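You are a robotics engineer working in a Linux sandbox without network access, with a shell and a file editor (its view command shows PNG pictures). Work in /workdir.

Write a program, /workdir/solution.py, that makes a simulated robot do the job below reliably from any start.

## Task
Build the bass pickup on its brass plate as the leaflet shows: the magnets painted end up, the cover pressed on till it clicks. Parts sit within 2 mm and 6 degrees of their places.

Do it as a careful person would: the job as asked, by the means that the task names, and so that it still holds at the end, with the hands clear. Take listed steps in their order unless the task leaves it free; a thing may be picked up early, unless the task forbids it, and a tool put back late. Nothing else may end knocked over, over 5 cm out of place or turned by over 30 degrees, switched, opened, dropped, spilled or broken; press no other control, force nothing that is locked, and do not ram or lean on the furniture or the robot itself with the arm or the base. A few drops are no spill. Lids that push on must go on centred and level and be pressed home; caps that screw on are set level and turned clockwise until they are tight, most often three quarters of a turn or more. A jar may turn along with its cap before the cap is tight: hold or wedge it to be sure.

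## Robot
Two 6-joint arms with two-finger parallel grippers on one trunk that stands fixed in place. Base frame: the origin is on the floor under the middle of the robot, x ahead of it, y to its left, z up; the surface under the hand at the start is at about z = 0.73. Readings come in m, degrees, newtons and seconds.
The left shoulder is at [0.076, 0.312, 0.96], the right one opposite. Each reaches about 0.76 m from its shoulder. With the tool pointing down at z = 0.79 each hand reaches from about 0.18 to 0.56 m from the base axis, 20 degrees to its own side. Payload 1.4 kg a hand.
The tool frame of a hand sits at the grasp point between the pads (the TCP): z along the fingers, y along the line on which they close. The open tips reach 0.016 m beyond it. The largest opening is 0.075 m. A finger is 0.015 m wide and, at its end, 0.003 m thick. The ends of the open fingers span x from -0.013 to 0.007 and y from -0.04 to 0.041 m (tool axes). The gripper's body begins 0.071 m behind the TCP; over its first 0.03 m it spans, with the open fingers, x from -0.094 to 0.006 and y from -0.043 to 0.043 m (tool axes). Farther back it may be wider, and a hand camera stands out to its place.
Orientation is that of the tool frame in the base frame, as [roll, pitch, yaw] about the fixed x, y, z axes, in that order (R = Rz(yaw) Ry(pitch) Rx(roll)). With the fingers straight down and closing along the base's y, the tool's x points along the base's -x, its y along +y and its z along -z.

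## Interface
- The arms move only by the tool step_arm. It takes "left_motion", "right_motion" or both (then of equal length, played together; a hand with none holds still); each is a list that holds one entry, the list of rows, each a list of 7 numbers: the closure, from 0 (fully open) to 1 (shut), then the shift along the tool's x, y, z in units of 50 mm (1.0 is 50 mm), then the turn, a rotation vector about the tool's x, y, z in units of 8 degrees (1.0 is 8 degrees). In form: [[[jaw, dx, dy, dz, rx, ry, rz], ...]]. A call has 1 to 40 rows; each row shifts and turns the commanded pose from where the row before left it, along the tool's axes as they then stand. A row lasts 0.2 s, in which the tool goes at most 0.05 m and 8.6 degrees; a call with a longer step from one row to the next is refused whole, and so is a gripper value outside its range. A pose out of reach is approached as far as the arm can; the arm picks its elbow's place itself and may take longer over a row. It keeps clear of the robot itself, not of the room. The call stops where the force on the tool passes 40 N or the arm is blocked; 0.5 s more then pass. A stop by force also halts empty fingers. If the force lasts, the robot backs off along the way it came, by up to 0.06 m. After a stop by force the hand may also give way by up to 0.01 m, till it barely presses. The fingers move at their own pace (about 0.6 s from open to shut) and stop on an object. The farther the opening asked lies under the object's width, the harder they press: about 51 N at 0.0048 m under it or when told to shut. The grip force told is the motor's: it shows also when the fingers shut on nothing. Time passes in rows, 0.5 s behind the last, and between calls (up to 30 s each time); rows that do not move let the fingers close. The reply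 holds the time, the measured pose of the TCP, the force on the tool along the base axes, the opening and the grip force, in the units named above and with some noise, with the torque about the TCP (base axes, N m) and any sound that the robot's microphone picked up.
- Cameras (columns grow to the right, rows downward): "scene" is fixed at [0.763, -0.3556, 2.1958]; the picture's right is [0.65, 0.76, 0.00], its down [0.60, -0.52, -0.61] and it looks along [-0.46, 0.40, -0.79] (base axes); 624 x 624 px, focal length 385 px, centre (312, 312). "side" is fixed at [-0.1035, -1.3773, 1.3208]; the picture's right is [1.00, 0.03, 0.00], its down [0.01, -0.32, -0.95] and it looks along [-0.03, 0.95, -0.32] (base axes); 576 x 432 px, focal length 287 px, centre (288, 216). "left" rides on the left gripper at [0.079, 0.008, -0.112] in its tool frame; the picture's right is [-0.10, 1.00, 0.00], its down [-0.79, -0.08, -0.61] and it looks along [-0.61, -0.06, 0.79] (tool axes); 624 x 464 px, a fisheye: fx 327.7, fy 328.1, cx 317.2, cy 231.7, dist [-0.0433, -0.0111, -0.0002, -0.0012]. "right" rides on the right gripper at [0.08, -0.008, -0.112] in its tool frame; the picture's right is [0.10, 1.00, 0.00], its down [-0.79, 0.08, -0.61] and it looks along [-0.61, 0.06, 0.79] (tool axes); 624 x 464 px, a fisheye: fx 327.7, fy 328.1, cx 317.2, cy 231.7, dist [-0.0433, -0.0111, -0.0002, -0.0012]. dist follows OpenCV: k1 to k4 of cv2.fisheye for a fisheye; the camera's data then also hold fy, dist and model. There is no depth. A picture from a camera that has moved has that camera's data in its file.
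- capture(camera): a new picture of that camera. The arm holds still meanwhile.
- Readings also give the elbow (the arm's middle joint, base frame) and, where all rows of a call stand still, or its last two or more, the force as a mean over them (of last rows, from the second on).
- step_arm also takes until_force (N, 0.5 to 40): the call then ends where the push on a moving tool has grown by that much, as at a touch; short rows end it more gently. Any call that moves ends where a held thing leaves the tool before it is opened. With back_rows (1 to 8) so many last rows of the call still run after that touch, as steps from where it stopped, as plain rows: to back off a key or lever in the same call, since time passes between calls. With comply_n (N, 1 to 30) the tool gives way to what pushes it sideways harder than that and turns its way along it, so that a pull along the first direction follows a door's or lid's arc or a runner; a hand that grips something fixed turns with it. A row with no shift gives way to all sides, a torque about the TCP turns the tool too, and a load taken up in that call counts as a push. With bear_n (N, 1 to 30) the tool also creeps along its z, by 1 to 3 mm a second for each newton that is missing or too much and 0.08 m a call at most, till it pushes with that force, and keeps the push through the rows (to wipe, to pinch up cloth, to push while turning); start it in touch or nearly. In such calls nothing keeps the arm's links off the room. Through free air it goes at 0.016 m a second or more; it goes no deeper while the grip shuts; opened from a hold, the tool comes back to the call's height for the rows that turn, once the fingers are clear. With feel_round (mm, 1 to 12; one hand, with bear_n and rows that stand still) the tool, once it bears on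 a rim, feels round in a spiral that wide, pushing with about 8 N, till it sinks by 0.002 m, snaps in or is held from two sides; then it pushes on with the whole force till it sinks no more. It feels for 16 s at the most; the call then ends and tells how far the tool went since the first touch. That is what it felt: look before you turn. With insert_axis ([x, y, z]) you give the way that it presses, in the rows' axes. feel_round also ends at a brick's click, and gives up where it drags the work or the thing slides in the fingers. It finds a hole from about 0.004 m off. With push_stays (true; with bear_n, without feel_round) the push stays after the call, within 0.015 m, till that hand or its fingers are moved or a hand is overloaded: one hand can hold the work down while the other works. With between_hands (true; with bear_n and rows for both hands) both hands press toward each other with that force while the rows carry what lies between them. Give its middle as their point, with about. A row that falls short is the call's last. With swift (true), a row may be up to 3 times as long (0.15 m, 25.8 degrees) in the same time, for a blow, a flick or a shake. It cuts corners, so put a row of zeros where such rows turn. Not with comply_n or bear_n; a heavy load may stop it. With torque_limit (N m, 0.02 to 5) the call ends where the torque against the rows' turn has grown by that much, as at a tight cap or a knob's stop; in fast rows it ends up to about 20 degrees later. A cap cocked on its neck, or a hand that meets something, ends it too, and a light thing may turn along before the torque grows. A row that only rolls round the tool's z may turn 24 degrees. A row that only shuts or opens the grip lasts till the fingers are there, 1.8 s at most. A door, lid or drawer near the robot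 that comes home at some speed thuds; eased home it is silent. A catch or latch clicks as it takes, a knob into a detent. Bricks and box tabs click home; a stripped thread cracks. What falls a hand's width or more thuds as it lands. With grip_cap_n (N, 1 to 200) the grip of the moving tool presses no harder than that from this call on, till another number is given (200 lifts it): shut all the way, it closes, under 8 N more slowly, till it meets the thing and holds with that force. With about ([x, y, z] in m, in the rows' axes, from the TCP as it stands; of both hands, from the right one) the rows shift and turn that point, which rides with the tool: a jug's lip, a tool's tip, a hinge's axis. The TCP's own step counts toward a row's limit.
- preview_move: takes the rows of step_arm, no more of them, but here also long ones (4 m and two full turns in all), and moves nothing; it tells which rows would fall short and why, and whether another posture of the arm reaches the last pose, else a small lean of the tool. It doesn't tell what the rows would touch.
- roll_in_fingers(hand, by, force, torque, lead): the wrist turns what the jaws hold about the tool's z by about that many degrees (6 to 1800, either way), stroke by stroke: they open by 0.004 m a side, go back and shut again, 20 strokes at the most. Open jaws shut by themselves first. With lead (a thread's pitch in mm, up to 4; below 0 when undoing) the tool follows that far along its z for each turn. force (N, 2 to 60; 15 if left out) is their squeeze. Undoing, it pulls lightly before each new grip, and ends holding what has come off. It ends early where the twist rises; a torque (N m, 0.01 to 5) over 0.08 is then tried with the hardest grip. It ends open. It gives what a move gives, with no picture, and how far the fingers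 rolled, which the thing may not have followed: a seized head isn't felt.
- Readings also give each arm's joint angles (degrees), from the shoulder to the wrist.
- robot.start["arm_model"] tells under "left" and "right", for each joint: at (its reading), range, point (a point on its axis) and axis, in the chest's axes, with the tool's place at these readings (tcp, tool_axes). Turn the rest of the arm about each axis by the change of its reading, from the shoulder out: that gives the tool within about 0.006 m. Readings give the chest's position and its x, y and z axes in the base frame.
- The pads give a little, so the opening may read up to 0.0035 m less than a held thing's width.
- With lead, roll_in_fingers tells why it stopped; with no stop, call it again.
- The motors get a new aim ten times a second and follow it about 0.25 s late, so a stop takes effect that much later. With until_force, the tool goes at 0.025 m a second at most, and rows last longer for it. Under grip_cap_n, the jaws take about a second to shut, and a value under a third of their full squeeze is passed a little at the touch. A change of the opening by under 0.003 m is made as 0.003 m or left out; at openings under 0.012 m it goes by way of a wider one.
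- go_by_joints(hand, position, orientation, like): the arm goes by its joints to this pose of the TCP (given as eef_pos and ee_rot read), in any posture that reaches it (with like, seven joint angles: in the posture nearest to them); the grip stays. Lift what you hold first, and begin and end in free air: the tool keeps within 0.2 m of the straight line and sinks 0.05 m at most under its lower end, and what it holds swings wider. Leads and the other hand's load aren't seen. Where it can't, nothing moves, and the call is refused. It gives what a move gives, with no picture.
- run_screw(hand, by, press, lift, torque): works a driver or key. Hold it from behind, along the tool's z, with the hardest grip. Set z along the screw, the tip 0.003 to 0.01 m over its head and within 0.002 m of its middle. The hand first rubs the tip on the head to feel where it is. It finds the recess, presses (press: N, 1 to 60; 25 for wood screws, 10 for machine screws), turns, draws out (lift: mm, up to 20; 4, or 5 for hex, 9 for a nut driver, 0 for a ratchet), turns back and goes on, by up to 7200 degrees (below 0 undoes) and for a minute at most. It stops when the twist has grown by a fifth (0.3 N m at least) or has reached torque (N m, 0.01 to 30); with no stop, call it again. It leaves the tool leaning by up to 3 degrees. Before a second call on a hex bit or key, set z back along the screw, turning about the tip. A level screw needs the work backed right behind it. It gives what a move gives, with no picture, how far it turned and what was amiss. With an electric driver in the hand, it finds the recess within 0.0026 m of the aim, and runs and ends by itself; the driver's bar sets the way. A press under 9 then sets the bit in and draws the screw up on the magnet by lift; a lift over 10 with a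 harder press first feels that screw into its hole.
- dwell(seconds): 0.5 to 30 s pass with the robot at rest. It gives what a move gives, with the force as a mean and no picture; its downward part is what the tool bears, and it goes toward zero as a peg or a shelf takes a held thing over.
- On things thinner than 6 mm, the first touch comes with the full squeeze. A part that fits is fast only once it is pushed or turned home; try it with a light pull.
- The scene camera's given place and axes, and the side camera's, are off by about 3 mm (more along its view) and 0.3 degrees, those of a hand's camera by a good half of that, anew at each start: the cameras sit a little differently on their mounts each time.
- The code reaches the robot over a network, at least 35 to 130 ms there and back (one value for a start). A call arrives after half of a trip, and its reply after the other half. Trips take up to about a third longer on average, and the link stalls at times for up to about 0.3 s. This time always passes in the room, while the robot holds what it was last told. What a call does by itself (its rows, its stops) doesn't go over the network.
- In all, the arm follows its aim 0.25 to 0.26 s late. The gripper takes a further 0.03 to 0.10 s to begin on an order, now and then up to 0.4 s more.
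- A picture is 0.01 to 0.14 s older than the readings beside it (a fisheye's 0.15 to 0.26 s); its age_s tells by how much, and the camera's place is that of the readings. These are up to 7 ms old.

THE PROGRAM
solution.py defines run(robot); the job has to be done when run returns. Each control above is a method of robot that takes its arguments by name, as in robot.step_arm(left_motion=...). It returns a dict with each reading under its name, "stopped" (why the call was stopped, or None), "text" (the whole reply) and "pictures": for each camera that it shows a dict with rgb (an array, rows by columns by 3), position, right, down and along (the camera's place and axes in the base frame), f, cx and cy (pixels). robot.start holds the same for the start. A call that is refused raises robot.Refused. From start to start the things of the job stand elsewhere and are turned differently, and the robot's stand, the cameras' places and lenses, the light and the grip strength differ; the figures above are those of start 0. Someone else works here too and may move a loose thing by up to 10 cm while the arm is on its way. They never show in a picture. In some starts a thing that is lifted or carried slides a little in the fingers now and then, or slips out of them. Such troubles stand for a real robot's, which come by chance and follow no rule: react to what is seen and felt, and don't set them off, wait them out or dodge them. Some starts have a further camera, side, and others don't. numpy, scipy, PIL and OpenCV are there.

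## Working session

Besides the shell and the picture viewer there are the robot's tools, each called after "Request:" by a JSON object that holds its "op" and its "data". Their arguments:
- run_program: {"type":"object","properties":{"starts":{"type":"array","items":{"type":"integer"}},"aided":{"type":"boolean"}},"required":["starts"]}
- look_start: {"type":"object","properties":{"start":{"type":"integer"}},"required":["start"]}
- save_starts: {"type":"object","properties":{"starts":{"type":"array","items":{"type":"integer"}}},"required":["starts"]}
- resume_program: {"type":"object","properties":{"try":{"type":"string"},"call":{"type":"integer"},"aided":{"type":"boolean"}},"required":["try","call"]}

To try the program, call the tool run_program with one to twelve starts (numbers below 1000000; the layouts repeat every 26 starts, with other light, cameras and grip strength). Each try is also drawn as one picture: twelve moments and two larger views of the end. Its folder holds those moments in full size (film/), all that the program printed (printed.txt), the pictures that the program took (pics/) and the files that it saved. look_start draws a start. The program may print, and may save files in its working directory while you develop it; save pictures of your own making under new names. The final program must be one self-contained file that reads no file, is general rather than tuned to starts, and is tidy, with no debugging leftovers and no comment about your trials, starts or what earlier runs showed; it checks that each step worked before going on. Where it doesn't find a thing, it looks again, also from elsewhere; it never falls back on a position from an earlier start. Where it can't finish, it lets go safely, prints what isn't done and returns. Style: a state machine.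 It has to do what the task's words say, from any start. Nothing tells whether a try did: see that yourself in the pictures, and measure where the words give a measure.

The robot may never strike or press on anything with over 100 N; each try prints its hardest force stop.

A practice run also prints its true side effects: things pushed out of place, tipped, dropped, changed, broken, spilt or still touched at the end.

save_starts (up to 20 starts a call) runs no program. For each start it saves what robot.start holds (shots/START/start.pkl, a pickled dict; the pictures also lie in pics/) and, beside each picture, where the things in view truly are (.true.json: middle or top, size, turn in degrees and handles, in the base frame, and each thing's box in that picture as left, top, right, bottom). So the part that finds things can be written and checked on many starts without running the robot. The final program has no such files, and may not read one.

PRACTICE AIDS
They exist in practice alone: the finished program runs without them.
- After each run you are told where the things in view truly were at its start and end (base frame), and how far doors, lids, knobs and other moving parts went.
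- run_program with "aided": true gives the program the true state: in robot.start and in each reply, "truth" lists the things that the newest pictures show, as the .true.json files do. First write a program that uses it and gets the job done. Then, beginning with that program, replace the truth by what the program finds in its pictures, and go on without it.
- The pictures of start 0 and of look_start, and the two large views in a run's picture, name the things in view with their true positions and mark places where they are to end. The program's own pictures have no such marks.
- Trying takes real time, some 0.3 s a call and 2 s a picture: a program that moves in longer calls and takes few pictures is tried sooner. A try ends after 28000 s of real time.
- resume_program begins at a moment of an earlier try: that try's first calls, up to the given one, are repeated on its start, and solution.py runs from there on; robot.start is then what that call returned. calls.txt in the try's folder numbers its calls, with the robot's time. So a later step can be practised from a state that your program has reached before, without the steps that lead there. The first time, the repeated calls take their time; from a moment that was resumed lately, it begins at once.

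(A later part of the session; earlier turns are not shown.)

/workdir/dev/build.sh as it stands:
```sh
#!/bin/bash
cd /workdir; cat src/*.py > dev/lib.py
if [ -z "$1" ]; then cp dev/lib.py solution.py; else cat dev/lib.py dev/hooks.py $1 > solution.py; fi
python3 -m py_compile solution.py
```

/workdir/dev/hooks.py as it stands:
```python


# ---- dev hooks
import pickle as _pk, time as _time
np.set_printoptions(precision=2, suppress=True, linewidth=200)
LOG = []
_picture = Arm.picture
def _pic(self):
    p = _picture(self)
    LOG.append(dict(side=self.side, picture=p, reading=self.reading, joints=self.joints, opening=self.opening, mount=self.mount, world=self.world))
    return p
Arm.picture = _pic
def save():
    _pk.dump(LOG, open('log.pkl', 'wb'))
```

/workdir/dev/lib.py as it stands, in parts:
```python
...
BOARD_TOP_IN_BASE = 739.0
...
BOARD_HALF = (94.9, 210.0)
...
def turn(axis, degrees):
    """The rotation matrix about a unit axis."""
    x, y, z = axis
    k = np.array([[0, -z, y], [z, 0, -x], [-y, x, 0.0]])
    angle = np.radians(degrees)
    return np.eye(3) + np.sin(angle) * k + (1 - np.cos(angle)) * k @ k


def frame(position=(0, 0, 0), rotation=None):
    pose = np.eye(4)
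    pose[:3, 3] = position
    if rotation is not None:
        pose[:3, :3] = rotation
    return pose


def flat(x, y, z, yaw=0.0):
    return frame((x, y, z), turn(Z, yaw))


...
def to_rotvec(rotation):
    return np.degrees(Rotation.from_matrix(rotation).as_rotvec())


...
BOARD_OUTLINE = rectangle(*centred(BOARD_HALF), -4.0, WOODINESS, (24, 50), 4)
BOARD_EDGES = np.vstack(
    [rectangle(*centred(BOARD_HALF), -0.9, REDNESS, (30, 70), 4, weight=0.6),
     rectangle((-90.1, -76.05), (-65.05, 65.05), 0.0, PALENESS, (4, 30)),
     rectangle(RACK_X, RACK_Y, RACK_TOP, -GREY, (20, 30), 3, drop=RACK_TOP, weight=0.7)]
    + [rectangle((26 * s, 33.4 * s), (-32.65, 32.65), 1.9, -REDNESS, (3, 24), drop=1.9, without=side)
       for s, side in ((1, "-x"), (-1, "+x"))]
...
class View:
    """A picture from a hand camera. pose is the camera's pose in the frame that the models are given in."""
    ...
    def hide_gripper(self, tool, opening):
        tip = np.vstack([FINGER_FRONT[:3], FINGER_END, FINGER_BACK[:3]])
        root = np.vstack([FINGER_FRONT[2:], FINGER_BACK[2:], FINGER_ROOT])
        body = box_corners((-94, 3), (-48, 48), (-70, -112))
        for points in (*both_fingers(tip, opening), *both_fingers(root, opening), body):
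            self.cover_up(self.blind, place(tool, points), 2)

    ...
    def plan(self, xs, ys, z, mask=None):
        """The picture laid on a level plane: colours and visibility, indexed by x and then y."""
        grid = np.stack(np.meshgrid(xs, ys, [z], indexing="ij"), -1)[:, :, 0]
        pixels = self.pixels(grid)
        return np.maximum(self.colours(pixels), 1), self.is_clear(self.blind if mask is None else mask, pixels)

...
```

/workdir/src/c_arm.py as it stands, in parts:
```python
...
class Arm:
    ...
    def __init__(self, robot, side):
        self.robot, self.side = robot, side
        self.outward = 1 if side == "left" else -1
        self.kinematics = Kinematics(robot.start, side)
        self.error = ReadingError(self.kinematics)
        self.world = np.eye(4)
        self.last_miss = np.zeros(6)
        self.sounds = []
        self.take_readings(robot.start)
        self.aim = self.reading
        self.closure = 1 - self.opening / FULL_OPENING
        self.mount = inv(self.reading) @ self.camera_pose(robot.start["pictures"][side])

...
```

Request:
{"op": "run_program", "data": {"starts": [0,1,2,3,4,5,6,7,8,9,10,11]}}

```text
start 0: the program ran to its end; ended at 29 s after 20 calls; force stops 0; side effects: none; picture: runs/007_start0/film.png
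truly, at the start (base frame, m): wound coil middle [0.458, 0.086, 0.746], turned -101.0 degrees; wound coil middle [0.461, -0.276, 0.744], turned -76.0 degrees; blue pole magnet middle [0.574, 0.097, 0.748], turned -90.0 degrees; red pole magnet middle [0.574, 0.129, 0.749], turned -90.0 degrees; red pole magnet middle [0.526, 0.065, 0.749], turned -90.0 degrees; blue pole magnet middle [0.526, 0.129, 0.748], turned -90.0 degrees; blue pole magnet middle [0.574, 0.065, 0.748], turned -90.0 degrees; red pole magnet middle [0.574, 0.033, 0.749], turned -90.0 degrees; red pole magnet middle [0.526, 0.097, 0.749], turned -90.0 degrees; blue pole magnet middle [0.526, 0.033, 0.748], turned -90.0 degrees; black pickup cover middle [0.542, -0.277, 0.744], turned 177.0 degrees; brass pickup plate middle [0.55, -0.05, 0.743], turned -90.0 degrees; pickup kit board middle [0.55, -0.05, 0.738], turned -90.0 degrees; yellow band t-shirt middle [0.655, 0.414, 0.765], its own corners (two of the hem, then the upper outer ends) [[0.65, 0.333, 0.732], [0.632, 0.409, 0.731], [0.753, 0.43, 0.731], [0.582, 0.353, 0.733]], the middle of its top edge [0.708, 0.506, 0.732], 17% lying open
truly, at the end (base frame, m): wound coil middle [0.458, 0.086, 0.746], turned -101.0 degrees; wound coil middle [0.461, -0.276, 0.744], turned -76.0 degrees; blue pole magnet middle [0.574, 0.097, 0.748], turned -90.0 degrees; red pole magnet middle [0.574, 0.129, 0.749], turned -90.0 degrees; red pole magnet middle [0.526, 0.065, 0.749], turned -90.0 degrees; blue pole magnet middle [0.526, 0.129, 0.748], turned -90.0 degrees; blue pole magnet middle [0.574, 0.065, 0.748], turned -90.0 degrees; red pole magnet middle [0.574, 0.033, 0.749], turned -90.0 degrees; red pole magnet middle [0.526, 0.097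, 0.749], turned -90.0 degrees; blue pole magnet middle [0.526, 0.033, 0.748], turned -90.0 degrees; black pickup cover middle [0.542, -0.277, 0.744], turned 177.0 degrees; yellow band t-shirt middle [0.655, 0.414, 0.765], its own corners (two of the hem, then the upper outer ends) [[0.65, 0.333, 0.732], [0.632, 0.409, 0.731], [0.753, 0.43, 0.731], [0.582, 0.353, 0.733]], the middle of its top edge [0.708, 0.506, 0.732], 17% lying open; brass pickup plate middle [0.55, -0.05, 0.743], turned -90.0 degrees; pickup kit board middle [0.55, -0.05, 0.738], turned -90.0 degrees; orange pick tin middle [0.5, -0.51, 0.552], turned -95.0 degrees
True [  76.95   -8.03 -112.65]
True [  80.25    6.84 -114.86]

start 1: the program ran to its end; ended at 28 s after 20 calls; force stops 0; side effects: none; picture: runs/007_start1/film.png
truly, at the start (base frame, m): wound coil middle [0.604, -0.11, 0.744], turned -164.0 degrees; wound coil middle [0.483, -0.239, 0.737], turned 26.0 degrees; blue pole magnet middle [0.524, 0.147, 0.748], turned -90.0 degrees; red pole magnet middle [0.524, 0.179, 0.749], turned -90.0 degrees; red pole magnet middle [0.476, 0.115, 0.749], turned -90.0 degrees; blue pole magnet middle [0.476, 0.179, 0.748], turned -90.0 degrees; blue pole magnet middle [0.524, 0.115, 0.748], turned -90.0 degrees; red pole magnet middle [0.524, 0.083, 0.749], turned -90.0 degrees; red pole magnet middle [0.476, 0.147, 0.749], turned -90.0 degrees; blue pole magnet middle [0.476, 0.083, 0.748], turned -90.0 degrees; black pickup cover middle [0.488, -0.121, 0.747], turned -64.0 degrees; pickup kit board middle [0.5, 0.0, 0.738], turned -90.0 degrees; brass pickup plate middle [0.5, 0.0, 0.743], turned -90.0 degrees; yellow band t-shirt middle [0.605, 0.464,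 0.765], its own corners (two of the hem, then the upper outer ends) [[0.6, 0.383, 0.732], [0.582, 0.459, 0.731], [0.703, 0.48, 0.731], [0.532, 0.403, 0.733]], the middle of its top edge [0.658, 0.556, 0.732], 17% lying open
truly, at the end (base frame, m): wound coil middle [0.604, -0.11, 0.744], turned -164.0 degrees; wound coil middle [0.483, -0.239, 0.737], turned 26.0 degrees; blue pole magnet middle [0.524, 0.147, 0.748], turned -90.0 degrees; red pole magnet middle [0.524, 0.179, 0.749], turned -90.0 degrees; red pole magnet middle [0.476, 0.115, 0.749], turned -90.0 degrees; blue pole magnet middle [0.476, 0.179, 0.748], turned -90.0 degrees; blue pole magnet middle [0.524, 0.115, 0.748], turned -90.0 degrees; red pole magnet middle [0.524, 0.083, 0.749], turned -90.0 degrees; red pole magnet middle [0.476, 0.147, 0.749], turned -90.0 degrees; blue pole magnet middle [0.476, 0.083, 0.748], turned -90.0 degrees; black pickup cover middle [0.488, -0.121, 0.747], turned -64.0 degrees; yellow band t-shirt middle [0.605, 0.464, 0.765], its own corners (two of the hem, then the upper outer ends) [[0.6, 0.383, 0.732], [0.582, 0.459, 0.731], [0.703, 0.48, 0.731], [0.532, 0.403, 0.733]], the middle of its top edge [0.658, 0.556, 0.732], 17% lying open; orange cloth middle [0.669, -0.414, 0.749], its own corners [[0.575, -0.448, 0.731], [0.646, -0.493, 0.731], [0.696, -0.379, 0.753], [0.62, -0.387, 0.731]], 22% lying open; pickup kit board middle [0.5, 0.0, 0.738], turned -90.0 degrees; brass pickup plate middle [0.5, 0.0, 0.743], turned -90.0 degrees; order board middle [0.495, -0.46, 0.539], turned -90.0 degrees
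True [  78.52   -6.88 -114.34]
True [  75.95    8.96 -110.26]

start 2: the program ran to its end; ended at 28 s after 20 calls; force stops 0; side effects: none; picture: runs/007_start2/film.png
truly, at the start (base frame, m): wound coil middle [0.561, -0.039, 0.746], turned -87.0 degrees; wound coil middle [0.488, -0.227, 0.746], turned 103.0 degrees; blue pole magnet middle [0.524, 0.097, 0.748], turned -90.0 degrees; red pole magnet middle [0.524, 0.129, 0.749], turned -90.0 degrees; red pole magnet middle [0.476, 0.065, 0.749], turned -90.0 degrees; blue pole magnet middle [0.476, 0.129, 0.748], turned -90.0 degrees; blue pole magnet middle [0.524, 0.065, 0.748], turned -90.0 degrees; red pole magnet middle [0.524, 0.033, 0.749], turned -90.0 degrees; red pole magnet middle [0.476, 0.097, 0.749], turned -90.0 degrees; blue pole magnet middle [0.476, 0.033, 0.748], turned -90.0 degrees; black pickup cover middle [0.415, -0.253, 0.744], turned -79.0 degrees; brass pickup plate middle [0.5, -0.05, 0.743], turned -90.0 degrees; pickup kit board middle [0.5, -0.05, 0.738], turned -90.0 degrees; yellow band t-shirt middle [0.605, 0.414, 0.765], its own corners (two of the hem, then the upper outer ends) [[0.6, 0.333, 0.732], [0.582, 0.409, 0.731], [0.703, 0.43, 0.731], [0.532, 0.353, 0.733]], the middle of its top edge [0.658, 0.506, 0.732], 17% lying open
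truly, at the end (base frame, m): wound coil middle [0.561, -0.039, 0.746], turned -87.0 degrees; wound coil middle [0.488, -0.227, 0.746], turned 103.0 degrees; blue pole magnet middle [0.524, 0.097, 0.748], turned -90.0 degrees; red pole magnet middle [0.524, 0.129, 0.749], turned -90.0 degrees; red pole magnet middle [0.476, 0.065, 0.749], turned -90.0 degrees; blue pole magnet middle [0.476, 0.129, 0.748], turned -90.0 degrees; blue pole magnet middle [0.524, 0.065, 0.748], turned -90.0 degrees; red pole magnet middle [0.524, 0.033, 0.749], turned -90.0 degrees; red pole magnet middle [0.476, 0.097, 0.749], turned -90.0 degrees; blue pole magnet middle [0.476, 0.033, 0.748], turned -90.0 degrees; black pickup cover middle [0.415, -0.253, 0.744], turned -79.0 degrees; yellow band t-shirt middle [0.605, 0.414, 0.765], its own corners (two of the hem, then the upper outer ends) [[0.6, 0.333, 0.732], [0.582, 0.409, 0.731], [0.703, 0.43, 0.731], [0.532, 0.353, 0.733]], the middle of its top edge [0.658, 0.506, 0.732], 17% lying open; brass pickup plate middle [0.5, -0.05, 0.743], turned -90.0 degrees; pickup kit board middle [0.5, -0.05, 0.738], turned -90.0 degrees; orange cloth middle [0.669, -0.464, 0.749], its own corners [[0.575, -0.498, 0.731], [0.646, -0.543, 0.731], [0.696, -0.429, 0.753], [0.62, -0.437, 0.731]], 22% lying open
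True [  75.48   -7.87 -109.06]
True [  78.91    8.26 -110.8 ]

start 3: the program ran to its end; ended at 28 s after 20 calls; force stops 0; side effects: none; picture: runs/007_start3/film.png
truly, at the start (base frame, m): wound coil middle [0.604, -0.034, 0.744], turned -42.0 degrees; wound coil middle [0.517, -0.292, 0.746], turned 84.0 degrees; blue pole magnet middle [0.524, 0.047, 0.748], turned -90.0 degrees; red pole magnet middle [0.524, 0.079, 0.749], turned -90.0 degrees; red pole magnet middle [0.476, 0.015, 0.749], turned -90.0 degrees; blue pole magnet middle [0.476, 0.079, 0.748], turned -90.0 degrees; red pole magnet middle [0.476, 0.047, 0.749], turned -90.0 degrees; blue pole magnet middle [0.476, -0.017, 0.748], turned -90.0 degrees; black pickup cover middle [0.417, -0.268, 0.747], turned 28.0 degrees; brass pickup plate middle [0.5, -0.1, 0.743], turned -90.0 degrees; pickup kit board middle [0.5, -0.1, 0.738], turned -90.0 degrees; white order box left side middle [0.411, -0.232, 0.536], turned to 0.0 degrees (shut 90.0, open 0.0)
truly, at the end (base frame, m): wound coil middle [0.604, -0.034, 0.744], turned -42.0 degrees; wound coil middle [0.517, -0.292, 0.746], turned 84.0 degrees; blue pole magnet middle [0.524, 0.047, 0.748], turned -90.0 degrees; red pole magnet middle [0.524, 0.079, 0.749], turned -90.0 degrees; red pole magnet middle [0.476, 0.015, 0.749], turned -90.0 degrees; blue pole magnet middle [0.476, 0.079, 0.748], turned -90.0 degrees; blue pole magnet middle [0.524, 0.015, 0.748], turned -90.0 degrees; red pole magnet middle [0.524, -0.017, 0.749], turned -90.0 degrees; red pole magnet middle [0.476, 0.047, 0.749], turned -90.0 degrees; blue pole magnet middle [0.476, -0.017, 0.748], turned -90.0 degrees; black pickup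 cover middle [0.417, -0.268, 0.747], turned 28.0 degrees; yellow band t-shirt middle [0.605, 0.364, 0.765], its own corners (two of the hem, then the upper outer ends) [[0.6, 0.283, 0.732], [0.582, 0.359, 0.731], [0.703, 0.38, 0.731], [0.532, 0.303, 0.733]], the middle of its top edge [0.658, 0.456, 0.732], 17% lying open; brass pickup plate middle [0.5, -0.1, 0.743], turned -90.0 degrees; pickup kit board middle [0.5, -0.1, 0.738], turned -90.0 degrees; white order box left side middle [0.411, -0.232, 0.536], turned to 0.0 degrees (shut 90.0, open 0.0); orange pick tin middle [0.45, -0.56, 0.552], turned -95.0 degrees
truly, parts that move: white order box left side turns from 90 (shut) to 0 (open) degrees: 0 at the start, 0 to 0 on the way, 0 at the end
True [  80.13   -7.79 -113.06]
True [  81.33    6.5  -114.94]

start 4: the program crashed; ended at 0 s after 1 calls; force stops 0; side effects: none; picture: runs/007_start4/film.png
truly, at the start (base frame, m): wound coil middle [0.39, 0.149, 0.743], turned -54.0 degrees; wound coil middle [0.447, -0.171, 0.743], turned 163.0 degrees; blue pole magnet middle [0.524, 0.197, 0.748], turned -90.0 degrees; red pole magnet middle [0.524, 0.229, 0.749], turned -90.0 degrees; red pole magnet middle [0.476, 0.165, 0.749], turned -90.0 degrees; blue pole magnet middle [0.476, 0.229, 0.748], turned -90.0 degrees; blue pole magnet middle [0.524, 0.165, 0.748], turned -90.0 degrees; red pole magnet middle [0.524, 0.133, 0.749], turned -90.0 degrees; red pole magnet middle [0.476, 0.197, 0.749], turned -90.0 degrees; black pickup cover middle [0.448, -0.085, 0.747], turned -87.0 degrees; brass pickup plate middle [0.5, 0.05, 0.743], turned -90.0 degrees; pickup kit board middle [0.5, 0.05, 0.738], turned -90.0 degrees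; yellow band t-shirt middle [0.605, 0.514, 0.765], its own corners (two of the hem, then the upper outer ends) [[0.601, 0.433, 0.732], [0.582, 0.509, 0.731], [0.703, 0.53, 0.731], [0.532, 0.453, 0.733]], the middle of its top edge [0.658, 0.606, 0.732], 17% lying open
truly, at the end (base frame, m): wound coil middle [0.39, 0.149, 0.743], turned -54.0 degrees; wound coil middle [0.447, -0.171, 0.743], turned 163.0 degrees; blue pole magnet middle [0.524, 0.197, 0.748], turned -90.0 degrees; red pole magnet middle [0.524, 0.229, 0.749], turned -90.0 degrees; red pole magnet middle [0.476, 0.165, 0.749], turned -90.0 degrees; blue pole magnet middle [0.476, 0.229, 0.748], turned -90.0 degrees; blue pole magnet middle [0.524, 0.165, 0.748], turned -90.0 degrees; red pole magnet middle [0.524, 0.133, 0.749], turned -90.0 degrees; red pole magnet middle [0.476, 0.197, 0.749], turned -90.0 degrees; black pickup cover middle [0.448, -0.085, 0.747], turned -87.0 degrees; brass pickup plate middle [0.5, 0.05, 0.743], turned -90.0 degrees; pickup kit board middle [0.5, 0.05, 0.738], turned -90.0 degrees; yellow band t-shirt middle [0.605, 0.514, 0.765], its own corners (two of the hem, then the upper outer ends) [[0.601, 0.433, 0.732], [0.582, 0.509, 0.731], [0.703, 0.53, 0.731], [0.532, 0.453, 0.733]], the middle of its top edge [0.658, 0.606, 0.732], 17% lying open
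Traceback (most recent call last):
  File "solution.py", line 519, in run
    a.swing_to(frame((280,a.outward*340,870),hand_axes(0,-10))); print(a.calibrate_camera(),a.mount[:3,3])
    ~~~~~~~~~~^^^^^^^^^^^^^^^^^^^^^^^^^^^^^^^^^^^^^^^^^^^^^^^^^
  File "solution.py", line 468, in swing_to
    return self.play(aims + [aim])
           ~~~~~~~~~^^^^^^^^^^^^^^
  File "solution.py", line 448, in play
    reply = self.robot.step_arm(**{self.side + "_motion": [rows]}, **options)
Refused: -0.0013333333333331865 is not a number from 0 to 1

start 5: the program ran to its end; ended at 30 s after 20 calls; force stops 0; side effects: none; picture: runs/007_start5/film.png
truly, at the start (base frame, m): wound coil middle [0.592, 0.227, 0.746], turned 174.0 degrees; wound coil middle [0.51, -0.035, 0.746], turned -95.0 degrees; red pole magnet middle [0.524, 0.279, 0.749], turned -90.0 degrees; red pole magnet middle [0.476, 0.215, 0.749], turned -90.0 degrees; blue pole magnet middle [0.476, 0.279, 0.748], turned -90.0 degrees; red pole magnet middle [0.476, 0.247, 0.749], turned -90.0 degrees; black pickup cover middle [0.42, -0.044, 0.747], turned -157.0 degrees; brass pickup plate middle [0.5, 0.1, 0.743], turned -90.0 degrees; pickup kit board middle [0.5, 0.1, 0.738], turned -90.0 degrees
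truly, at the end (base frame, m): wound coil middle [0.592, 0.227, 0.746], turned 174.0 degrees; wound coil middle [0.51, -0.035, 0.746], turned -95.0 degrees; blue pole magnet middle [0.524, 0.247, 0.748], turned -90.0 degrees; red pole magnet middle [0.524, 0.279, 0.749], turned -90.0 degrees; red pole magnet middle [0.476, 0.215, 0.749], turned -90.0 degrees; blue pole magnet middle [0.476, 0.279, 0.748], turned -90.0 degrees; blue pole magnet middle [0.524, 0.215, 0.748], turned -90.0 degrees; red pole magnet middle [0.524, 0.183, 0.749], turned -90.0 degrees; red pole magnet middle [0.476, 0.247, 0.749], turned -90.0 degrees; blue pole magnet middle [0.476, 0.183, 0.748], turned -90.0 degrees; black pickup cover middle [0.42, -0.044, 0.747], turned -157.0 degrees; pickup kit board middle [0.5, 0.1, 0.738], turned -90.0 degrees; brass pickup plate middle [0.5, 0.1, 0.743], turned -90.0 degrees; orange cloth middle [0.669, -0.314, 0.749], its own corners [[0.575, -0.348, 0.731], [0.646, -0.393, 0.731], [0.696, -0.279, 0.753], [0.62, -0.287, 0.731]], 22% lying open; yellow band t-shirt middle [0.605, 0.564, 0.765], its own corners (two of the hem, then the upper outer ends) [[0.601, 0.483, 0.732], [0.582, 0.559, 0.731], [0.703, 0.58, 0.731], [0.532, 0.503, 0.733]], the middle of its top edge [0.658, 0.656, 0.732], 17% lying open
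True [  78.57   -4.52 -109.47]
True [  77.52   10.06 -113.13]

start 6: the program ran to its end; ended at 28 s after 20 calls; force stops 0; side effects: none; picture: runs/007_start6/film.png
truly, at the start (base frame, m): wound coil middle [0.627, 0.047, 0.746], turned 138.0 degrees; wound coil middle [0.56, -0.085, 0.746], turned -95.0 degrees; blue pole magnet middle [0.574, 0.197, 0.748], turned -90.0 degrees; red pole magnet middle [0.574, 0.229, 0.749], turned -90.0 degrees; red pole magnet middle [0.526, 0.165, 0.749], turned -90.0 degrees; blue pole magnet middle [0.526, 0.229, 0.748], turned -90.0 degrees; blue pole magnet middle [0.574, 0.165, 0.748], turned -90.0 degrees; red pole magnet middle [0.574, 0.133, 0.749], turned -90.0 degrees; red pole magnet middle [0.526, 0.197, 0.749], turned -90.0 degrees; blue pole magnet middle [0.526, 0.133, 0.748], turned -90.0 degrees; black pickup cover middle [0.445, -0.169, 0.743], turned -75.0 degrees; brass pickup plate middle [0.55, 0.05, 0.743], turned -90.0 degrees; pickup kit board middle [0.55, 0.05, 0.738], turned -90.0 degrees
truly, at the end (base frame, m): wound coil middle [0.627, 0.047, 0.746], turned 138.0 degrees; wound coil middle [0.56, -0.085, 0.746], turned -95.0 degrees; blue pole magnet middle [0.574, 0.197, 0.748], turned -90.0 degrees; red pole magnet middle [0.574, 0.229, 0.749], turned -90.0 degrees; red pole magnet middle [0.526, 0.165, 0.749], turned -90.0 degrees; blue pole magnet middle [0.526, 0.229, 0.748], turned -90.0 degrees; blue pole magnet middle [0.574, 0.165, 0.748], turned -90.0 degrees; red pole magnet middle [0.574, 0.133, 0.749], turned -90.0 degrees; red pole magnet middle [0.526, 0.197, 0.749], turned -90.0 degrees; blue pole magnet middle [0.526, 0.133, 0.748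], turned -90.0 degrees; black pickup cover middle [0.445, -0.169, 0.743], turned -75.0 degrees; pickup kit board middle [0.55, 0.05, 0.738], turned -90.0 degrees; brass pickup plate middle [0.55, 0.05, 0.743], turned -90.0 degrees; yellow band t-shirt middle [0.655, 0.514, 0.765], its own corners (two of the hem, then the upper outer ends) [[0.651, 0.433, 0.732], [0.632, 0.509, 0.731], [0.753, 0.53, 0.731], [0.582, 0.453, 0.733]], the middle of its top edge [0.708, 0.606, 0.732], 17% lying open
True [  78.62   -5.68 -109.73]
True [  79.85    8.14 -111.15]

start 7: the program ran to its end; ended at 29 s after 20 calls; force stops 0; side effects: none; picture: runs/007_start7/film.png
truly, at the start (base frame, m): wound coil middle [0.656, -0.1, 0.742], turned -109.0 degrees; wound coil middle [0.56, -0.035, 0.746], turned -95.0 degrees; blue pole magnet middle [0.574, 0.247, 0.748], turned -90.0 degrees; red pole magnet middle [0.574, 0.279, 0.749], turned -90.0 degrees; red pole magnet middle [0.526, 0.215, 0.749], turned -90.0 degrees; blue pole magnet middle [0.526, 0.279, 0.748], turned -90.0 degrees; blue pole magnet middle [0.574, 0.215, 0.748], turned -90.0 degrees; red pole magnet middle [0.574, 0.183, 0.749], turned -90.0 degrees; red pole magnet middle [0.526, 0.247, 0.749], turned -90.0 degrees; blue pole magnet middle [0.526, 0.183, 0.748], turned -90.0 degrees; black pickup cover middle [0.498, -0.035, 0.747], turned -87.0 degrees; yellow band t-shirt middle [0.655, 0.564, 0.765], its own corners (two of the hem, then the upper outer ends) [[0.65, 0.483, 0.732], [0.632, 0.559, 0.731], [0.753, 0.58, 0.731], [0.582, 0.503, 0.733]], the middle of its top edge [0.708, 0.656, 0.732], 17% lying open; orange cloth middle [0.719, -0.314, 0.749], its own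 corners [[0.625, -0.348, 0.731], [0.696, -0.393, 0.731], [0.746, -0.279, 0.753], [0.67, -0.287, 0.731]], 22% lying open; orange pick tin middle [0.5, -0.36, 0.552], turned -95.0 degrees
truly, at the end (base frame, m): wound coil middle [0.656, -0.1, 0.742], turned -109.0 degrees; wound coil middle [0.56, -0.035, 0.746], turned -95.0 degrees; blue pole magnet middle [0.574, 0.247, 0.748], turned -90.0 degrees; red pole magnet middle [0.574, 0.279, 0.749], turned -90.0 degrees; red pole magnet middle [0.526, 0.215, 0.749], turned -90.0 degrees; blue pole magnet middle [0.526, 0.279, 0.748], turned -90.0 degrees; blue pole magnet middle [0.574, 0.215, 0.748], turned -90.0 degrees; red pole magnet middle [0.574, 0.183, 0.749], turned -90.0 degrees; red pole magnet middle [0.526, 0.247, 0.749], turned -90.0 degrees; blue pole magnet middle [0.526, 0.183, 0.748], turned -90.0 degrees; black pickup cover middle [0.498, -0.035, 0.747], turned -87.0 degrees; pickup kit board middle [0.55, 0.1, 0.738], turned -90.0 degrees; brass pickup plate middle [0.55, 0.1, 0.743], turned -90.0 degrees; orange pick tin middle [0.5, -0.36, 0.552], turned -95.0 degrees; order board middle [0.545, -0.36, 0.539], turned -90.0 degrees
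truly, parts that move: white order box left side turns from 90 (shut) to 0 (open) degrees: 0 at the start, 0 to 0 on the way, 0 at the end
True [  81.64   -8.29 -113.28]
True [  80.16    8.68 -113.32]

start 8: the program crashed; ended at 0 s after 1 calls; force stops 0; side effects: none; picture: runs/007_start8/film.png
truly, at the start (base frame, m): wound coil middle [0.585, -0.218, 0.746], turned 69.0 degrees; wound coil middle [0.51, -0.185, 0.746], turned -95.0 degrees; blue pole magnet middle [0.524, 0.097, 0.748], turned -90.0 degrees; red pole magnet middle [0.524, 0.129, 0.749], turned -90.0 degrees; red pole magnet middle [0.476, 0.065, 0.749], turned -90.0 degrees; blue pole magnet middle [0.476, 0.129, 0.748], turned -90.0 degrees; blue pole magnet middle [0.524, 0.065, 0.748], turned -90.0 degrees; red pole magnet middle [0.524, 0.033, 0.749], turned -90.0 degrees; red pole magnet middle [0.476, 0.097, 0.749], turned -90.0 degrees; blue pole magnet middle [0.476, 0.033, 0.748], turned -90.0 degrees; black pickup cover middle [0.398, -0.262, 0.744], turned 71.0 degrees; brass pickup plate middle [0.5, -0.05, 0.743], turned -90.0 degrees; pickup kit board middle [0.5, -0.05, 0.738], turned -90.0 degrees; yellow band t-shirt middle [0.605, 0.414, 0.765], its own corners (two of the hem, then the upper outer ends) [[0.6, 0.333, 0.732], [0.582, 0.409, 0.731], [0.703, 0.43, 0.731], [0.532, 0.353, 0.733]], the middle of its top edge [0.658, 0.506, 0.732], 17% lying open
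truly, at the end (base frame, m): wound coil middle [0.585, -0.218, 0.746], turned 69.0 degrees; wound coil middle [0.51, -0.185, 0.746], turned -95.0 degrees; blue pole magnet middle [0.524, 0.097, 0.748], turned -90.0 degrees; red pole magnet middle [0.524, 0.129, 0.749], turned -90.0 degrees; red pole magnet middle [0.476, 0.065, 0.749], turned -90.0 degrees; blue pole magnet middle [0.476, 0.129, 0.748], turned -90.0 degrees; blue pole magnet middle [0.524, 0.065, 0.748], turned -90.0 degrees; red pole magnet middle [0.524, 0.033, 0.749], turned -90.0 degrees; red pole magnet middle [0.476, 0.097, 0.749], turned -90.0 degrees; blue pole magnet middle [0.476, 0.033, 0.748], turned -90.0 degrees; black pickup cover middle [0.398, -0.262, 0.744], turned 71.0 degrees; brass pickup plate middle [0.5, -0.05, 0.743], turned -90.0 degrees; pickup kit board middle [0.5, -0.05, 0.738], turned -90.0 degrees; yellow band t-shirt middle [0.605, 0.414, 0.765], its own corners (two of the hem, then the upper outer ends) [[0.6, 0.333, 0.732], [0.582, 0.409, 0.731], [0.703, 0.43, 0.731], [0.532, 0.353, 0.733]], the middle of its top edge [0.658, 0.506, 0.732], 17% lying open
Traceback (most recent call last):
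  File "solution.py", line 519, in run
    a.swing_to(frame((280,a.outward*340,870),hand_axes(0,-10))); print(a.calibrate_camera(),a.mount[:3,3])
    ~~~~~~~~~~^^^^^^^^^^^^^^^^^^^^^^^^^^^^^^^^^^^^^^^^^^^^^^^^^
  File "solution.py", line 468, in swing_to
    return self.play(aims + [aim])
           ~~~~~~~~~^^^^^^^^^^^^^^
  File "solution.py", line 448, in play
    reply = self.robot.step_arm(**{self.side + "_motion": [rows]}, **options)
Refused: -0.0013333333333331865 is not a number from 0 to 1

start 9: the program ran to its end; ended at 28 s after 20 calls; force stops 0; side effects: none; picture: runs/007_start9/film.png
truly, at the start (base frame, m): wound coil middle [0.586, -0.285, 0.746], turned -61.0 degrees; wound coil middle [0.51, -0.235, 0.746], turned -95.0 degrees; blue pole magnet middle [0.524, 0.047, 0.748], turned -90.0 degrees; red pole magnet middle [0.524, 0.079, 0.749], turned -90.0 degrees; red pole magnet middle [0.476, 0.015, 0.749], turned -90.0 degrees; blue pole magnet middle [0.476, 0.079, 0.748], turned -90.0 degrees; red pole magnet middle [0.524, -0.017, 0.749], turned -90.0 degrees; red pole magnet middle [0.476, 0.047, 0.749], turned -90.0 degrees; blue pole magnet middle [0.476, -0.017, 0.748], turned -90.0 degrees; black pickup cover middle [0.448, -0.235, 0.747], turned -87.0 degrees; brass pickup plate middle [0.5, -0.1, 0.743], turned -90.0 degrees; pickup kit board middle [0.5, -0.1, 0.738], turned -90.0 degrees; yellow band t-shirt middle [0.605, 0.364, 0.765], its own corners (two of the hem, then the upper outer ends) [[0.6, 0.283, 0.732], [0.582, 0.359, 0.731], [0.703, 0.38, 0.731], [0.532, 0.303, 0.733]], the middle of its top edge [0.658, 0.456, 0.732], 17% lying open
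truly, at the end (base frame, m): wound coil middle [0.586, -0.285, 0.746], turned -61.0 degrees; wound coil middle [0.51, -0.235, 0.746], turned -95.0 degrees; blue pole magnet middle [0.524, 0.047, 0.748], turned -90.0 degrees; red pole magnet middle [0.524, 0.079, 0.749], turned -90.0 degrees; red pole magnet middle [0.476, 0.015, 0.749], turned -90.0 degrees; blue pole magnet middle [0.476, 0.079, 0.748], turned -90.0 degrees; blue pole magnet middle [0.524, 0.015, 0.748], turned -90.0 degrees; red pole magnet middle [0.524, -0.017, 0.749], turned -90.0 degrees; red pole magnet middle [0.476, 0.047, 0.749], turned -90.0 degrees; blue pole magnet middle [0.476, -0.017, 0.748], turned -90.0 degrees; black pickup cover middle [0.448, -0.235, 0.747], turned -87.0 degrees; yellow band t-shirt middle [0.605, 0.364, 0.765], its own corners (two of the hem, then the upper outer ends) [[0.6, 0.283, 0.732], [0.582, 0.359, 0.731], [0.703, 0.38, 0.731], [0.532, 0.303, 0.733]], the middle of its top edge [0.658, 0.456, 0.732], 17% lying open; brass pickup plate middle [0.5, -0.1, 0.743], turned -90.0 degrees; pickup kit board middle [0.5, -0.1, 0.738], turned -90.0 degrees
True [  77.67   -8.99 -108.38]
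True [  77.03    8.34 -112.57]

start 10: the program ran to its end; ended at 29 s after 20 calls; force stops 0; side effects: none; picture: runs/007_start10/film.png
truly, at the start (base frame, m): wound coil middle [0.569, -0.282, 0.746], turned -20.0 degrees; wound coil middle [0.448, -0.323, 0.741], turned -3.0 degrees; blue pole magnet middle [0.524, 0.047, 0.748], turned -90.0 degrees; red pole magnet middle [0.524, 0.079, 0.749], turned -90.0 degrees; red pole magnet middle [0.476, 0.015, 0.749], turned -90.0 degrees; blue pole magnet middle [0.476, 0.079, 0.748], turned -90.0 degrees; blue pole magnet middle [0.524, 0.015, 0.748], turned -90.0 degrees; red pole magnet middle [0.524, -0.017, 0.749], turned -90.0 degrees; red pole magnet middle [0.476, 0.047, 0.749], turned -90.0 degrees; blue pole magnet middle [0.476, -0.017, 0.748], turned -90.0 degrees; black pickup cover middle [0.448, -0.235, 0.747], turned -87.0 degrees; brass pickup plate middle [0.5, -0.1, 0.743], turned -90.0 degrees; pickup kit board middle [0.5, -0.1, 0.738], turned -90.0 degrees; yellow band t-shirt middle [0.605, 0.364, 0.765], its own corners (two of the hem, then the upper outer ends) [[0.6, 0.283, 0.732], [0.582, 0.359, 0.731], [0.703, 0.38, 0.731], [0.532, 0.303, 0.733]], the middle of its top edge [0.658, 0.456, 0.732], 17% lying open
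truly, at the end (base frame, m): wound coil middle [0.569, -0.282, 0.746], turned -20.0 degrees; wound coil middle [0.448, -0.323, 0.741], turned -3.0 degrees; blue pole magnet middle [0.524, 0.047, 0.748], turned -90.0 degrees; red pole magnet middle [0.524, 0.079, 0.749], turned -90.0 degrees; red pole magnet middle [0.476, 0.015, 0.749], turned -90.0 degrees; blue pole magnet middle [0.476, 0.079, 0.748], turned -90.0 degrees; blue pole magnet middle [0.524, 0.015, 0.748], turned -90.0 degrees; red pole magnet middle [0.524, -0.017, 0.749], turned -90.0 degrees; red pole magnet middle [0.476, 0.047, 0.749], turned -90.0 degrees; blue pole magnet middle [0.476, -0.017, 0.748], turned -90.0 degrees; black pickup cover middle [0.448, -0.235, 0.747], turned -87.0 degrees; yellow band t-shirt middle [0.605, 0.364, 0.765], its own corners (two of the hem, then the upper outer ends) [[0.6, 0.283, 0.732], [0.582, 0.359, 0.731], [0.703, 0.38, 0.731], [0.532, 0.303, 0.733]], the middle of its top edge [0.658, 0.456, 0.732], 17% lying open; brass pickup plate middle [0.5, -0.1, 0.743], turned -90.0 degrees; pickup kit board middle [0.5, -0.1, 0.738], turned -90.0 degrees; orange pick tin middle [0.45, -0.56, 0.552], turned -95.0 degrees
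True [  80.09   -7.61 -113.98]
True [  79.05    7.3  -111.05]

start 11: the program ran to its end; ended at 28 s after 20 calls; force stops 0; side effects: none; picture: runs/007_start11/film.png
truly, at the start (base frame, m): wound coil middle [0.449, 0.131, 0.744], turned -108.0 degrees; wound coil middle [0.588, -0.166, 0.746], turned 70.0 degrees; blue pole magnet middle [0.526, 0.179, 0.748], turned -90.0 degrees; red pole magnet middle [0.526, 0.147, 0.749], turned -90.0 degrees; black pickup cover middle [0.482, -0.197, 0.747], turned 105.0 degrees; brass pickup plate middle [0.55, 0.0, 0.743], turned -90.0 degrees; pickup kit board middle [0.55, 0.0, 0.738], turned -90.0 degrees
truly, at the end (base frame, m): wound coil middle [0.449, 0.131, 0.744], turned -108.0 degrees; wound coil middle [0.588, -0.166, 0.746], turned 70.0 degrees; blue pole magnet middle [0.574, 0.147, 0.748], turned -90.0 degrees; red pole magnet middle [0.574, 0.179, 0.749], turned -90.0 degrees; red pole magnet middle [0.526, 0.115, 0.749], turned -90.0 degrees; blue pole magnet middle [0.526, 0.179, 0.748], turned -90.0 degrees; blue pole magnet middle [0.574, 0.115, 0.748], turned -90.0 degrees; red pole magnet middle [0.574, 0.083, 0.749], turned -90.0 degrees; red pole magnet middle [0.526, 0.147, 0.749], turned -90.0 degrees; blue pole magnet middle [0.526, 0.083, 0.748], turned -90.0 degrees; black pickup cover middle [0.482, -0.197, 0.747], turned 105.0 degrees; yellow band t-shirt middle [0.655, 0.464, 0.765], its own corners (two of the hem, then the upper outer ends) [[0.65, 0.383, 0.732], [0.632, 0.459, 0.731], [0.753, 0.48, 0.731], [0.582, 0.403, 0.733]], the middle of its top edge [0.708, 0.556, 0.732], 17% lying open; orange pick tin middle [0.5, -0.46, 0.552],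 turned -95.0 degrees
True [  80.11   -7.48 -112.36]
True [  77.53    7.1  -110.25]
```

```bash
cd /workdir && sed -i 's/self.closure = 1 - self.opening \/ FULL_OPENING/self.closure = 0.0/' src/c_arm.py && cat dev/mont.py && ls runs/007_start7 runs/007_start7/pics && cat > dev/ov.py <<'E'
import pickle,sys,cv2,numpy as np
rows=[]
for s in sys.argv[2:]:
    L=pickle.load(open(f'/workdir/runs/007_start{s}/log.pkl','rb'))
    rows.append(np.hstack([cv2.resize(l['picture']['rgb'][::-1,::-1,::-1],None,fx=.75,fy=.75,interpolation=cv2.INTER_AREA) for l in L[2:]]))
cv2.imwrite(sys.argv[1],np.vstack(rows))
E
python3 dev/ov.py /tmp/ov.png 0 7 10
```

```text
import sys
from PIL import Image
def mont(files,out,cols=2,rot=True,scale=1.0):
    ims=[Image.open(f).convert('RGB') for f in files]
    if rot: ims=[m.rotate(180) if ('left' in f or 'right' in f) else m for m,f in zip(ims,files)]
    ims=[m.resize((int(m.width*scale),int(m.height*scale)),Image.LANCZOS) for m in ims]
    w=max(m.width for m in ims);h=max(m.height for m in ims)
    c=Image.new('RGB',(w*cols,h*((len(ims)+cols-1)//cols)))
    for i,m in enumerate(ims): c.paste(m,((i%cols)*w,(i//cols)*h))
    c.save(out)
if __name__=='__main__':
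    mont(sys.argv[4:],sys.argv[1],int(sys.argv[2]),True,float(sys.argv[3]))
runs/007_start7:
calls.txt
film
film.png
log.pkl
pics
printed.txt
solution.py

runs/007_start7/pics:
000_left.json
000_left.png
000_right.json
000_right.png
000_scene.json
000_scene.png
000_side.json
000_side.png
003_right.json
003_right.png
007_left.json
007_left.png
011_right.json
011_right.png
014_right.json
014_right.png
019_left.json
019_left.png
023_left.json
023_left.png
```

View /tmp/ov.png

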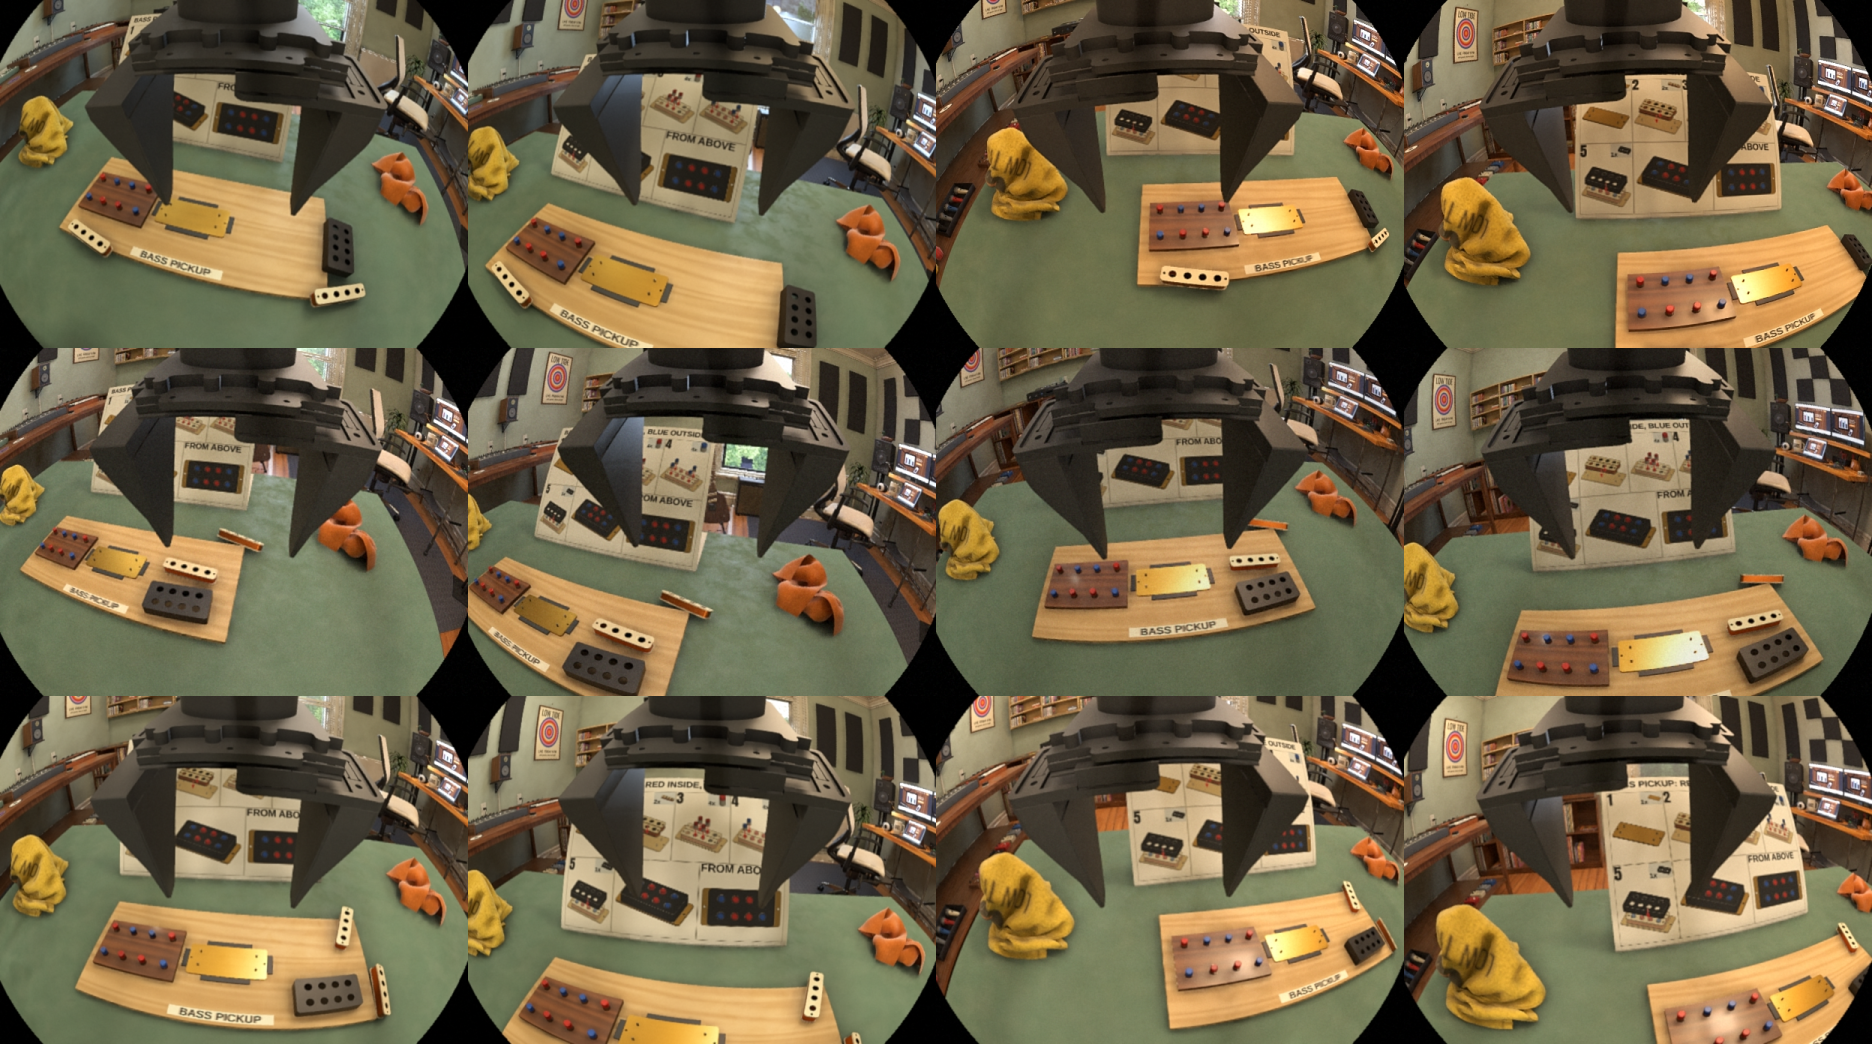

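```bash
cd /workdir && cat > src/b_vision2.py <<'E'
def find_board(view):
    """Seeks the wooden board on the green table, in a view whose pose is given in the base frame."""
    step = 5.0
    xs, ys = np.arange(200, 850, step), np.arange(-600, 600, step)
    colours, seen = view.plan(xs, ys, BOARD_TOP_IN_BASE)
    wood = (colours[..., 0] - colours[..., 1]) / (colours[..., 0] + colours[..., 1])
    wood = (np.clip(wood - 0.04, -0.07, 0.07) * seen).astype(np.float32)
    offsets = np.stack(np.meshgrid(*[np.arange(-270, 271, step)] * 2, indexing="ij"), -1)
    guesses = []
    for yaw in range(-24, 25, 6):
        outside = (np.abs(offsets @ turn(Z, yaw)[:2, :2]) - BOARD_HALF).max(-1)
        match = cv2.filter2D(wood, -1, np.select([outside < 0, outside < 35], [1, -1.5]).astype(np.float32),
                             borderType=cv2.BORDER_CONSTANT)
        i, j = np.unravel_index(match.argmax(), match.shape)
        guesses.append((match[i, j], xs[i], ys[j], yaw))
    _, x, y, yaw = max(guesses)
    for shift in ((0, 0), (0, 25), (0, -25), (20, 0), (-20, 0)):
        pose = flat(x + shift[0], y + shift[1], BOARD_TOP_IN_BASE, yaw)
        pose = view.fit(pose, BOARD_OUTLINE, (40, 30, 20, 12, 8), (20, 20, 20, 6, 6, 6), pivot=view.pose).pose
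        fit = view.fit(pose, BOARD_EDGES, (6, 4, 3, 2), (10, 10, 10, 3, 3, 3))
        if fit.share > 0.55 and fit.met > 120:
            return fit
    return None


E
dev/build.sh && cat > dev/t8.py <<'E'
import sys,pickle,json,time; sys.path.insert(0,'/workdir/dev')
from lib import *
np.set_printoptions(precision=1,suppress=True,linewidth=200)
for s in (0,1,2,3,5,6,7,9,10,11):
    L=pickle.load(open(f'/workdir/runs/007_start{s}/log.pkl','rb'))
    for k,l in enumerate(L):
        t=time.time()
        v=View(l['picture'],l['reading']@l['mount']); v.hide_gripper(l['reading'],l['opening'])
        f=find_board(v)
        if f is None: print(s,k,'none'); continue
        print(s,k,f.shown,f.met,round(f.share,2),f.pose[:3,3],to_rotvec(f.pose[:3,:3]),round(time.time()-t,2))
E
python3 dev/t8.py
```

```text
0 0 none
0 1 366 222 0.61 [ 536.7 -102.7  727.8] [ 3.4 -5.1 -1.9] 0.06
0 2 425 392 0.92 [570.3 -42.6 756.2] [ 3.4 -4.  -6.1] 0.07
0 3 421 243 0.58 [576.  -24.5 759.7] [ 2.7 -4.9 -6.9] 0.11
0 4 455 413 0.91 [550.1 -68.6 748. ] [-0.3 -3.4 -3.9] 0.06
0 5 408 370 0.91 [553.6 -56.8 744.9] [ 0.8 -3.6 -3.2] 0.05
1 0 371 276 0.74 [506.4  14.9 727.8] [-0.8  1.7 -3. ] 0.05
1 1 325 214 0.66 [504.7 -26.8 735.8] [ 2.2 -1.7  1.8] 0.07
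1 2 468 462 0.99 [498.3  -4.2 734.2] [ 0.5  2.2 -1.8] 0.05
1 3 268 258 0.96 [501.   -1.5 737. ] [ 0.9  2.  -1.6] 0.05
1 4 465 447 0.96 [504.6  -8.1 742.9] [-1.1 -1.1  0.2] 0.05
1 5 259 233 0.9 [507.4  -5.5 744.1] [-1.1 -1.3  0.4] 0.05
2 0 356 267 0.75 [489.9 -20.4 743.9] [-0.3 -1.5  0.7] 0.09
2 1 352 282 0.8 [482.  -74.9 738.5] [-1.3  1.4 -2.2] 0.05
2 2 468 454 0.97 [498.1 -42.6 739.7] [ 0.8 -0.1  2.4] 0.05
2 3 247 235 0.95 [500.1 -50.5 740.2] [ 0.  -0.3  2.2] 0.05
2 4 468 436 0.93 [486.2 -48.6 733.6] [ 0.2  2.2 -2.8] 0.05
2 5 238 212 0.89 [488.9 -42.2 732.1] [ 0.6  1.9 -2.7] 0.06
3 0 214 168 0.79 [ 510.4 -114.   730.7] [-1.6 -0.2 -2.3] 0.05
3 1 363 290 0.8 [ 493.5 -101.5  730.6] [-0.1  1.3 -0.3] 0.05
3 2 467 439 0.94 [505.  -96.2 740.8] [ 1.  -1.1 -2.4] 0.05
3 3 270 242 0.9 [507.7 -92.6 741.7] [ 1.5 -1.4 -2.5] 0.05
3 4 468 422 0.9 [498.2 -97.9 734.6] [ 0.4  0.8 -0.4] 0.06
3 5 260 225 0.87 [499.6 -97.4 734.9] [ 0.5  0.7 -0.2] 0.05
5 0 390 301 0.77 [503.7  86.9 719.2] [-1.8  2.4 -1.1] 0.05
5 1 none
5 2 468 442 0.94 [507.6  92.2 732.7] [-1.1  0.7 -1.9] 0.04
5 3 255 239 0.94 [511.2  96.3 735.4] [-0.5  0.7 -2.4] 0.05
5 4 468 443 0.95 [493.2 107.2 732.2] [ 1.4  2.5 -1.1] 0.05
5 5 none
6 0 none
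6 1 none
6 2 459 444 0.97 [553.9  61.1 747.1] [ 1.6 -1.4  0.5] 0.05
6 3 404 383 0.95 [556.9  56.7 748.1] [ 1.3 -1.7  0.3] 0.05
6 4 447 428 0.96 [560.9  36.6 749.7] [-2.9 -2.4  1.5] 0.05
6 5 397 371 0.93 [563.5  38.2 751.4] [-3.  -2.7  1.4] 0.05
7 0 381 307 0.81 [580.4  76.2 727.2] [-0.4  1.7 -4.1] 0.05
7 1 none
7 2 460 453 0.98 [562.5  95.5 740.4] [ 1.5  1.3 -4.2] 0.05
7 3 411 396 0.96 [565.2 103.1 746.2] [ 2.5  1.  -3.9] 0.05
7 4 449 446 0.99 [554.6  92.6 741.6] [-0.8 -0.9 -0.5] 0.05
7 5 347 343 0.99 [556.3  96.9 742.4] [-0.6 -1.1 -0.3] 0.05
9 0 none
9 1 327 180 0.55 [479.  -39.9 719.3] [ 0.2  6.8 -1.1] 0.1
9 2 458 451 0.98 [515.2 -75.5 752.4] [ 4.7 -4.4 -1.4] 0.06
9 3 none
9 4 468 446 0.95 [502.2 -83.2 721.4] [3.  1.9 1.3] 0.05
9 5 257 232 0.9 [505.3 -87.4 723.5] [2.4 2.1 1.9] 0.05
10 0 261 222 0.85 [ 496.  -100.8  726.1] [-0.5  2.  -0. ] 0.08
10 1 366 285 0.78 [ 491.7 -105.2  734.4] [-0.3  1.7 -0.5] 0.05
10 2 468 454 0.97 [ 498.  -104.1  735.6] [-0.7  1.1 -0.2] 0.05
10 3 251 245 0.98 [ 499.9 -104.2  736.7] [-0.6  0.9 -0.5] 0.06
10 4 468 435 0.93 [496.6 -98.6 734.4] [ 0.3  1.1 -0.4] 0.05
10 5 260 226 0.87 [499.9 -96.8 735.3] [ 0.2  1.  -0.1] 0.05
11 0 320 254 0.79 [532.9  -6.3 722. ] [-3.1  0.2  2.6] 0.05
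11 1 none
11 2 449 423 0.94 [559.2  -1.1 742.1] [-2.1 -2.6  1.1] 0.05
11 3 400 380 0.95 [561.3  -5.  740.7] [-2.2 -2.4 -0. ] 0.05
11 4 458 409 0.89 [556.4 -16.  749.2] [ 0.3 -3.9 -3.7] 0.05
11 5 397 371 0.93 [558.8  -4.8 747.1] [ 1.2 -4.  -2.8] 0.05
```

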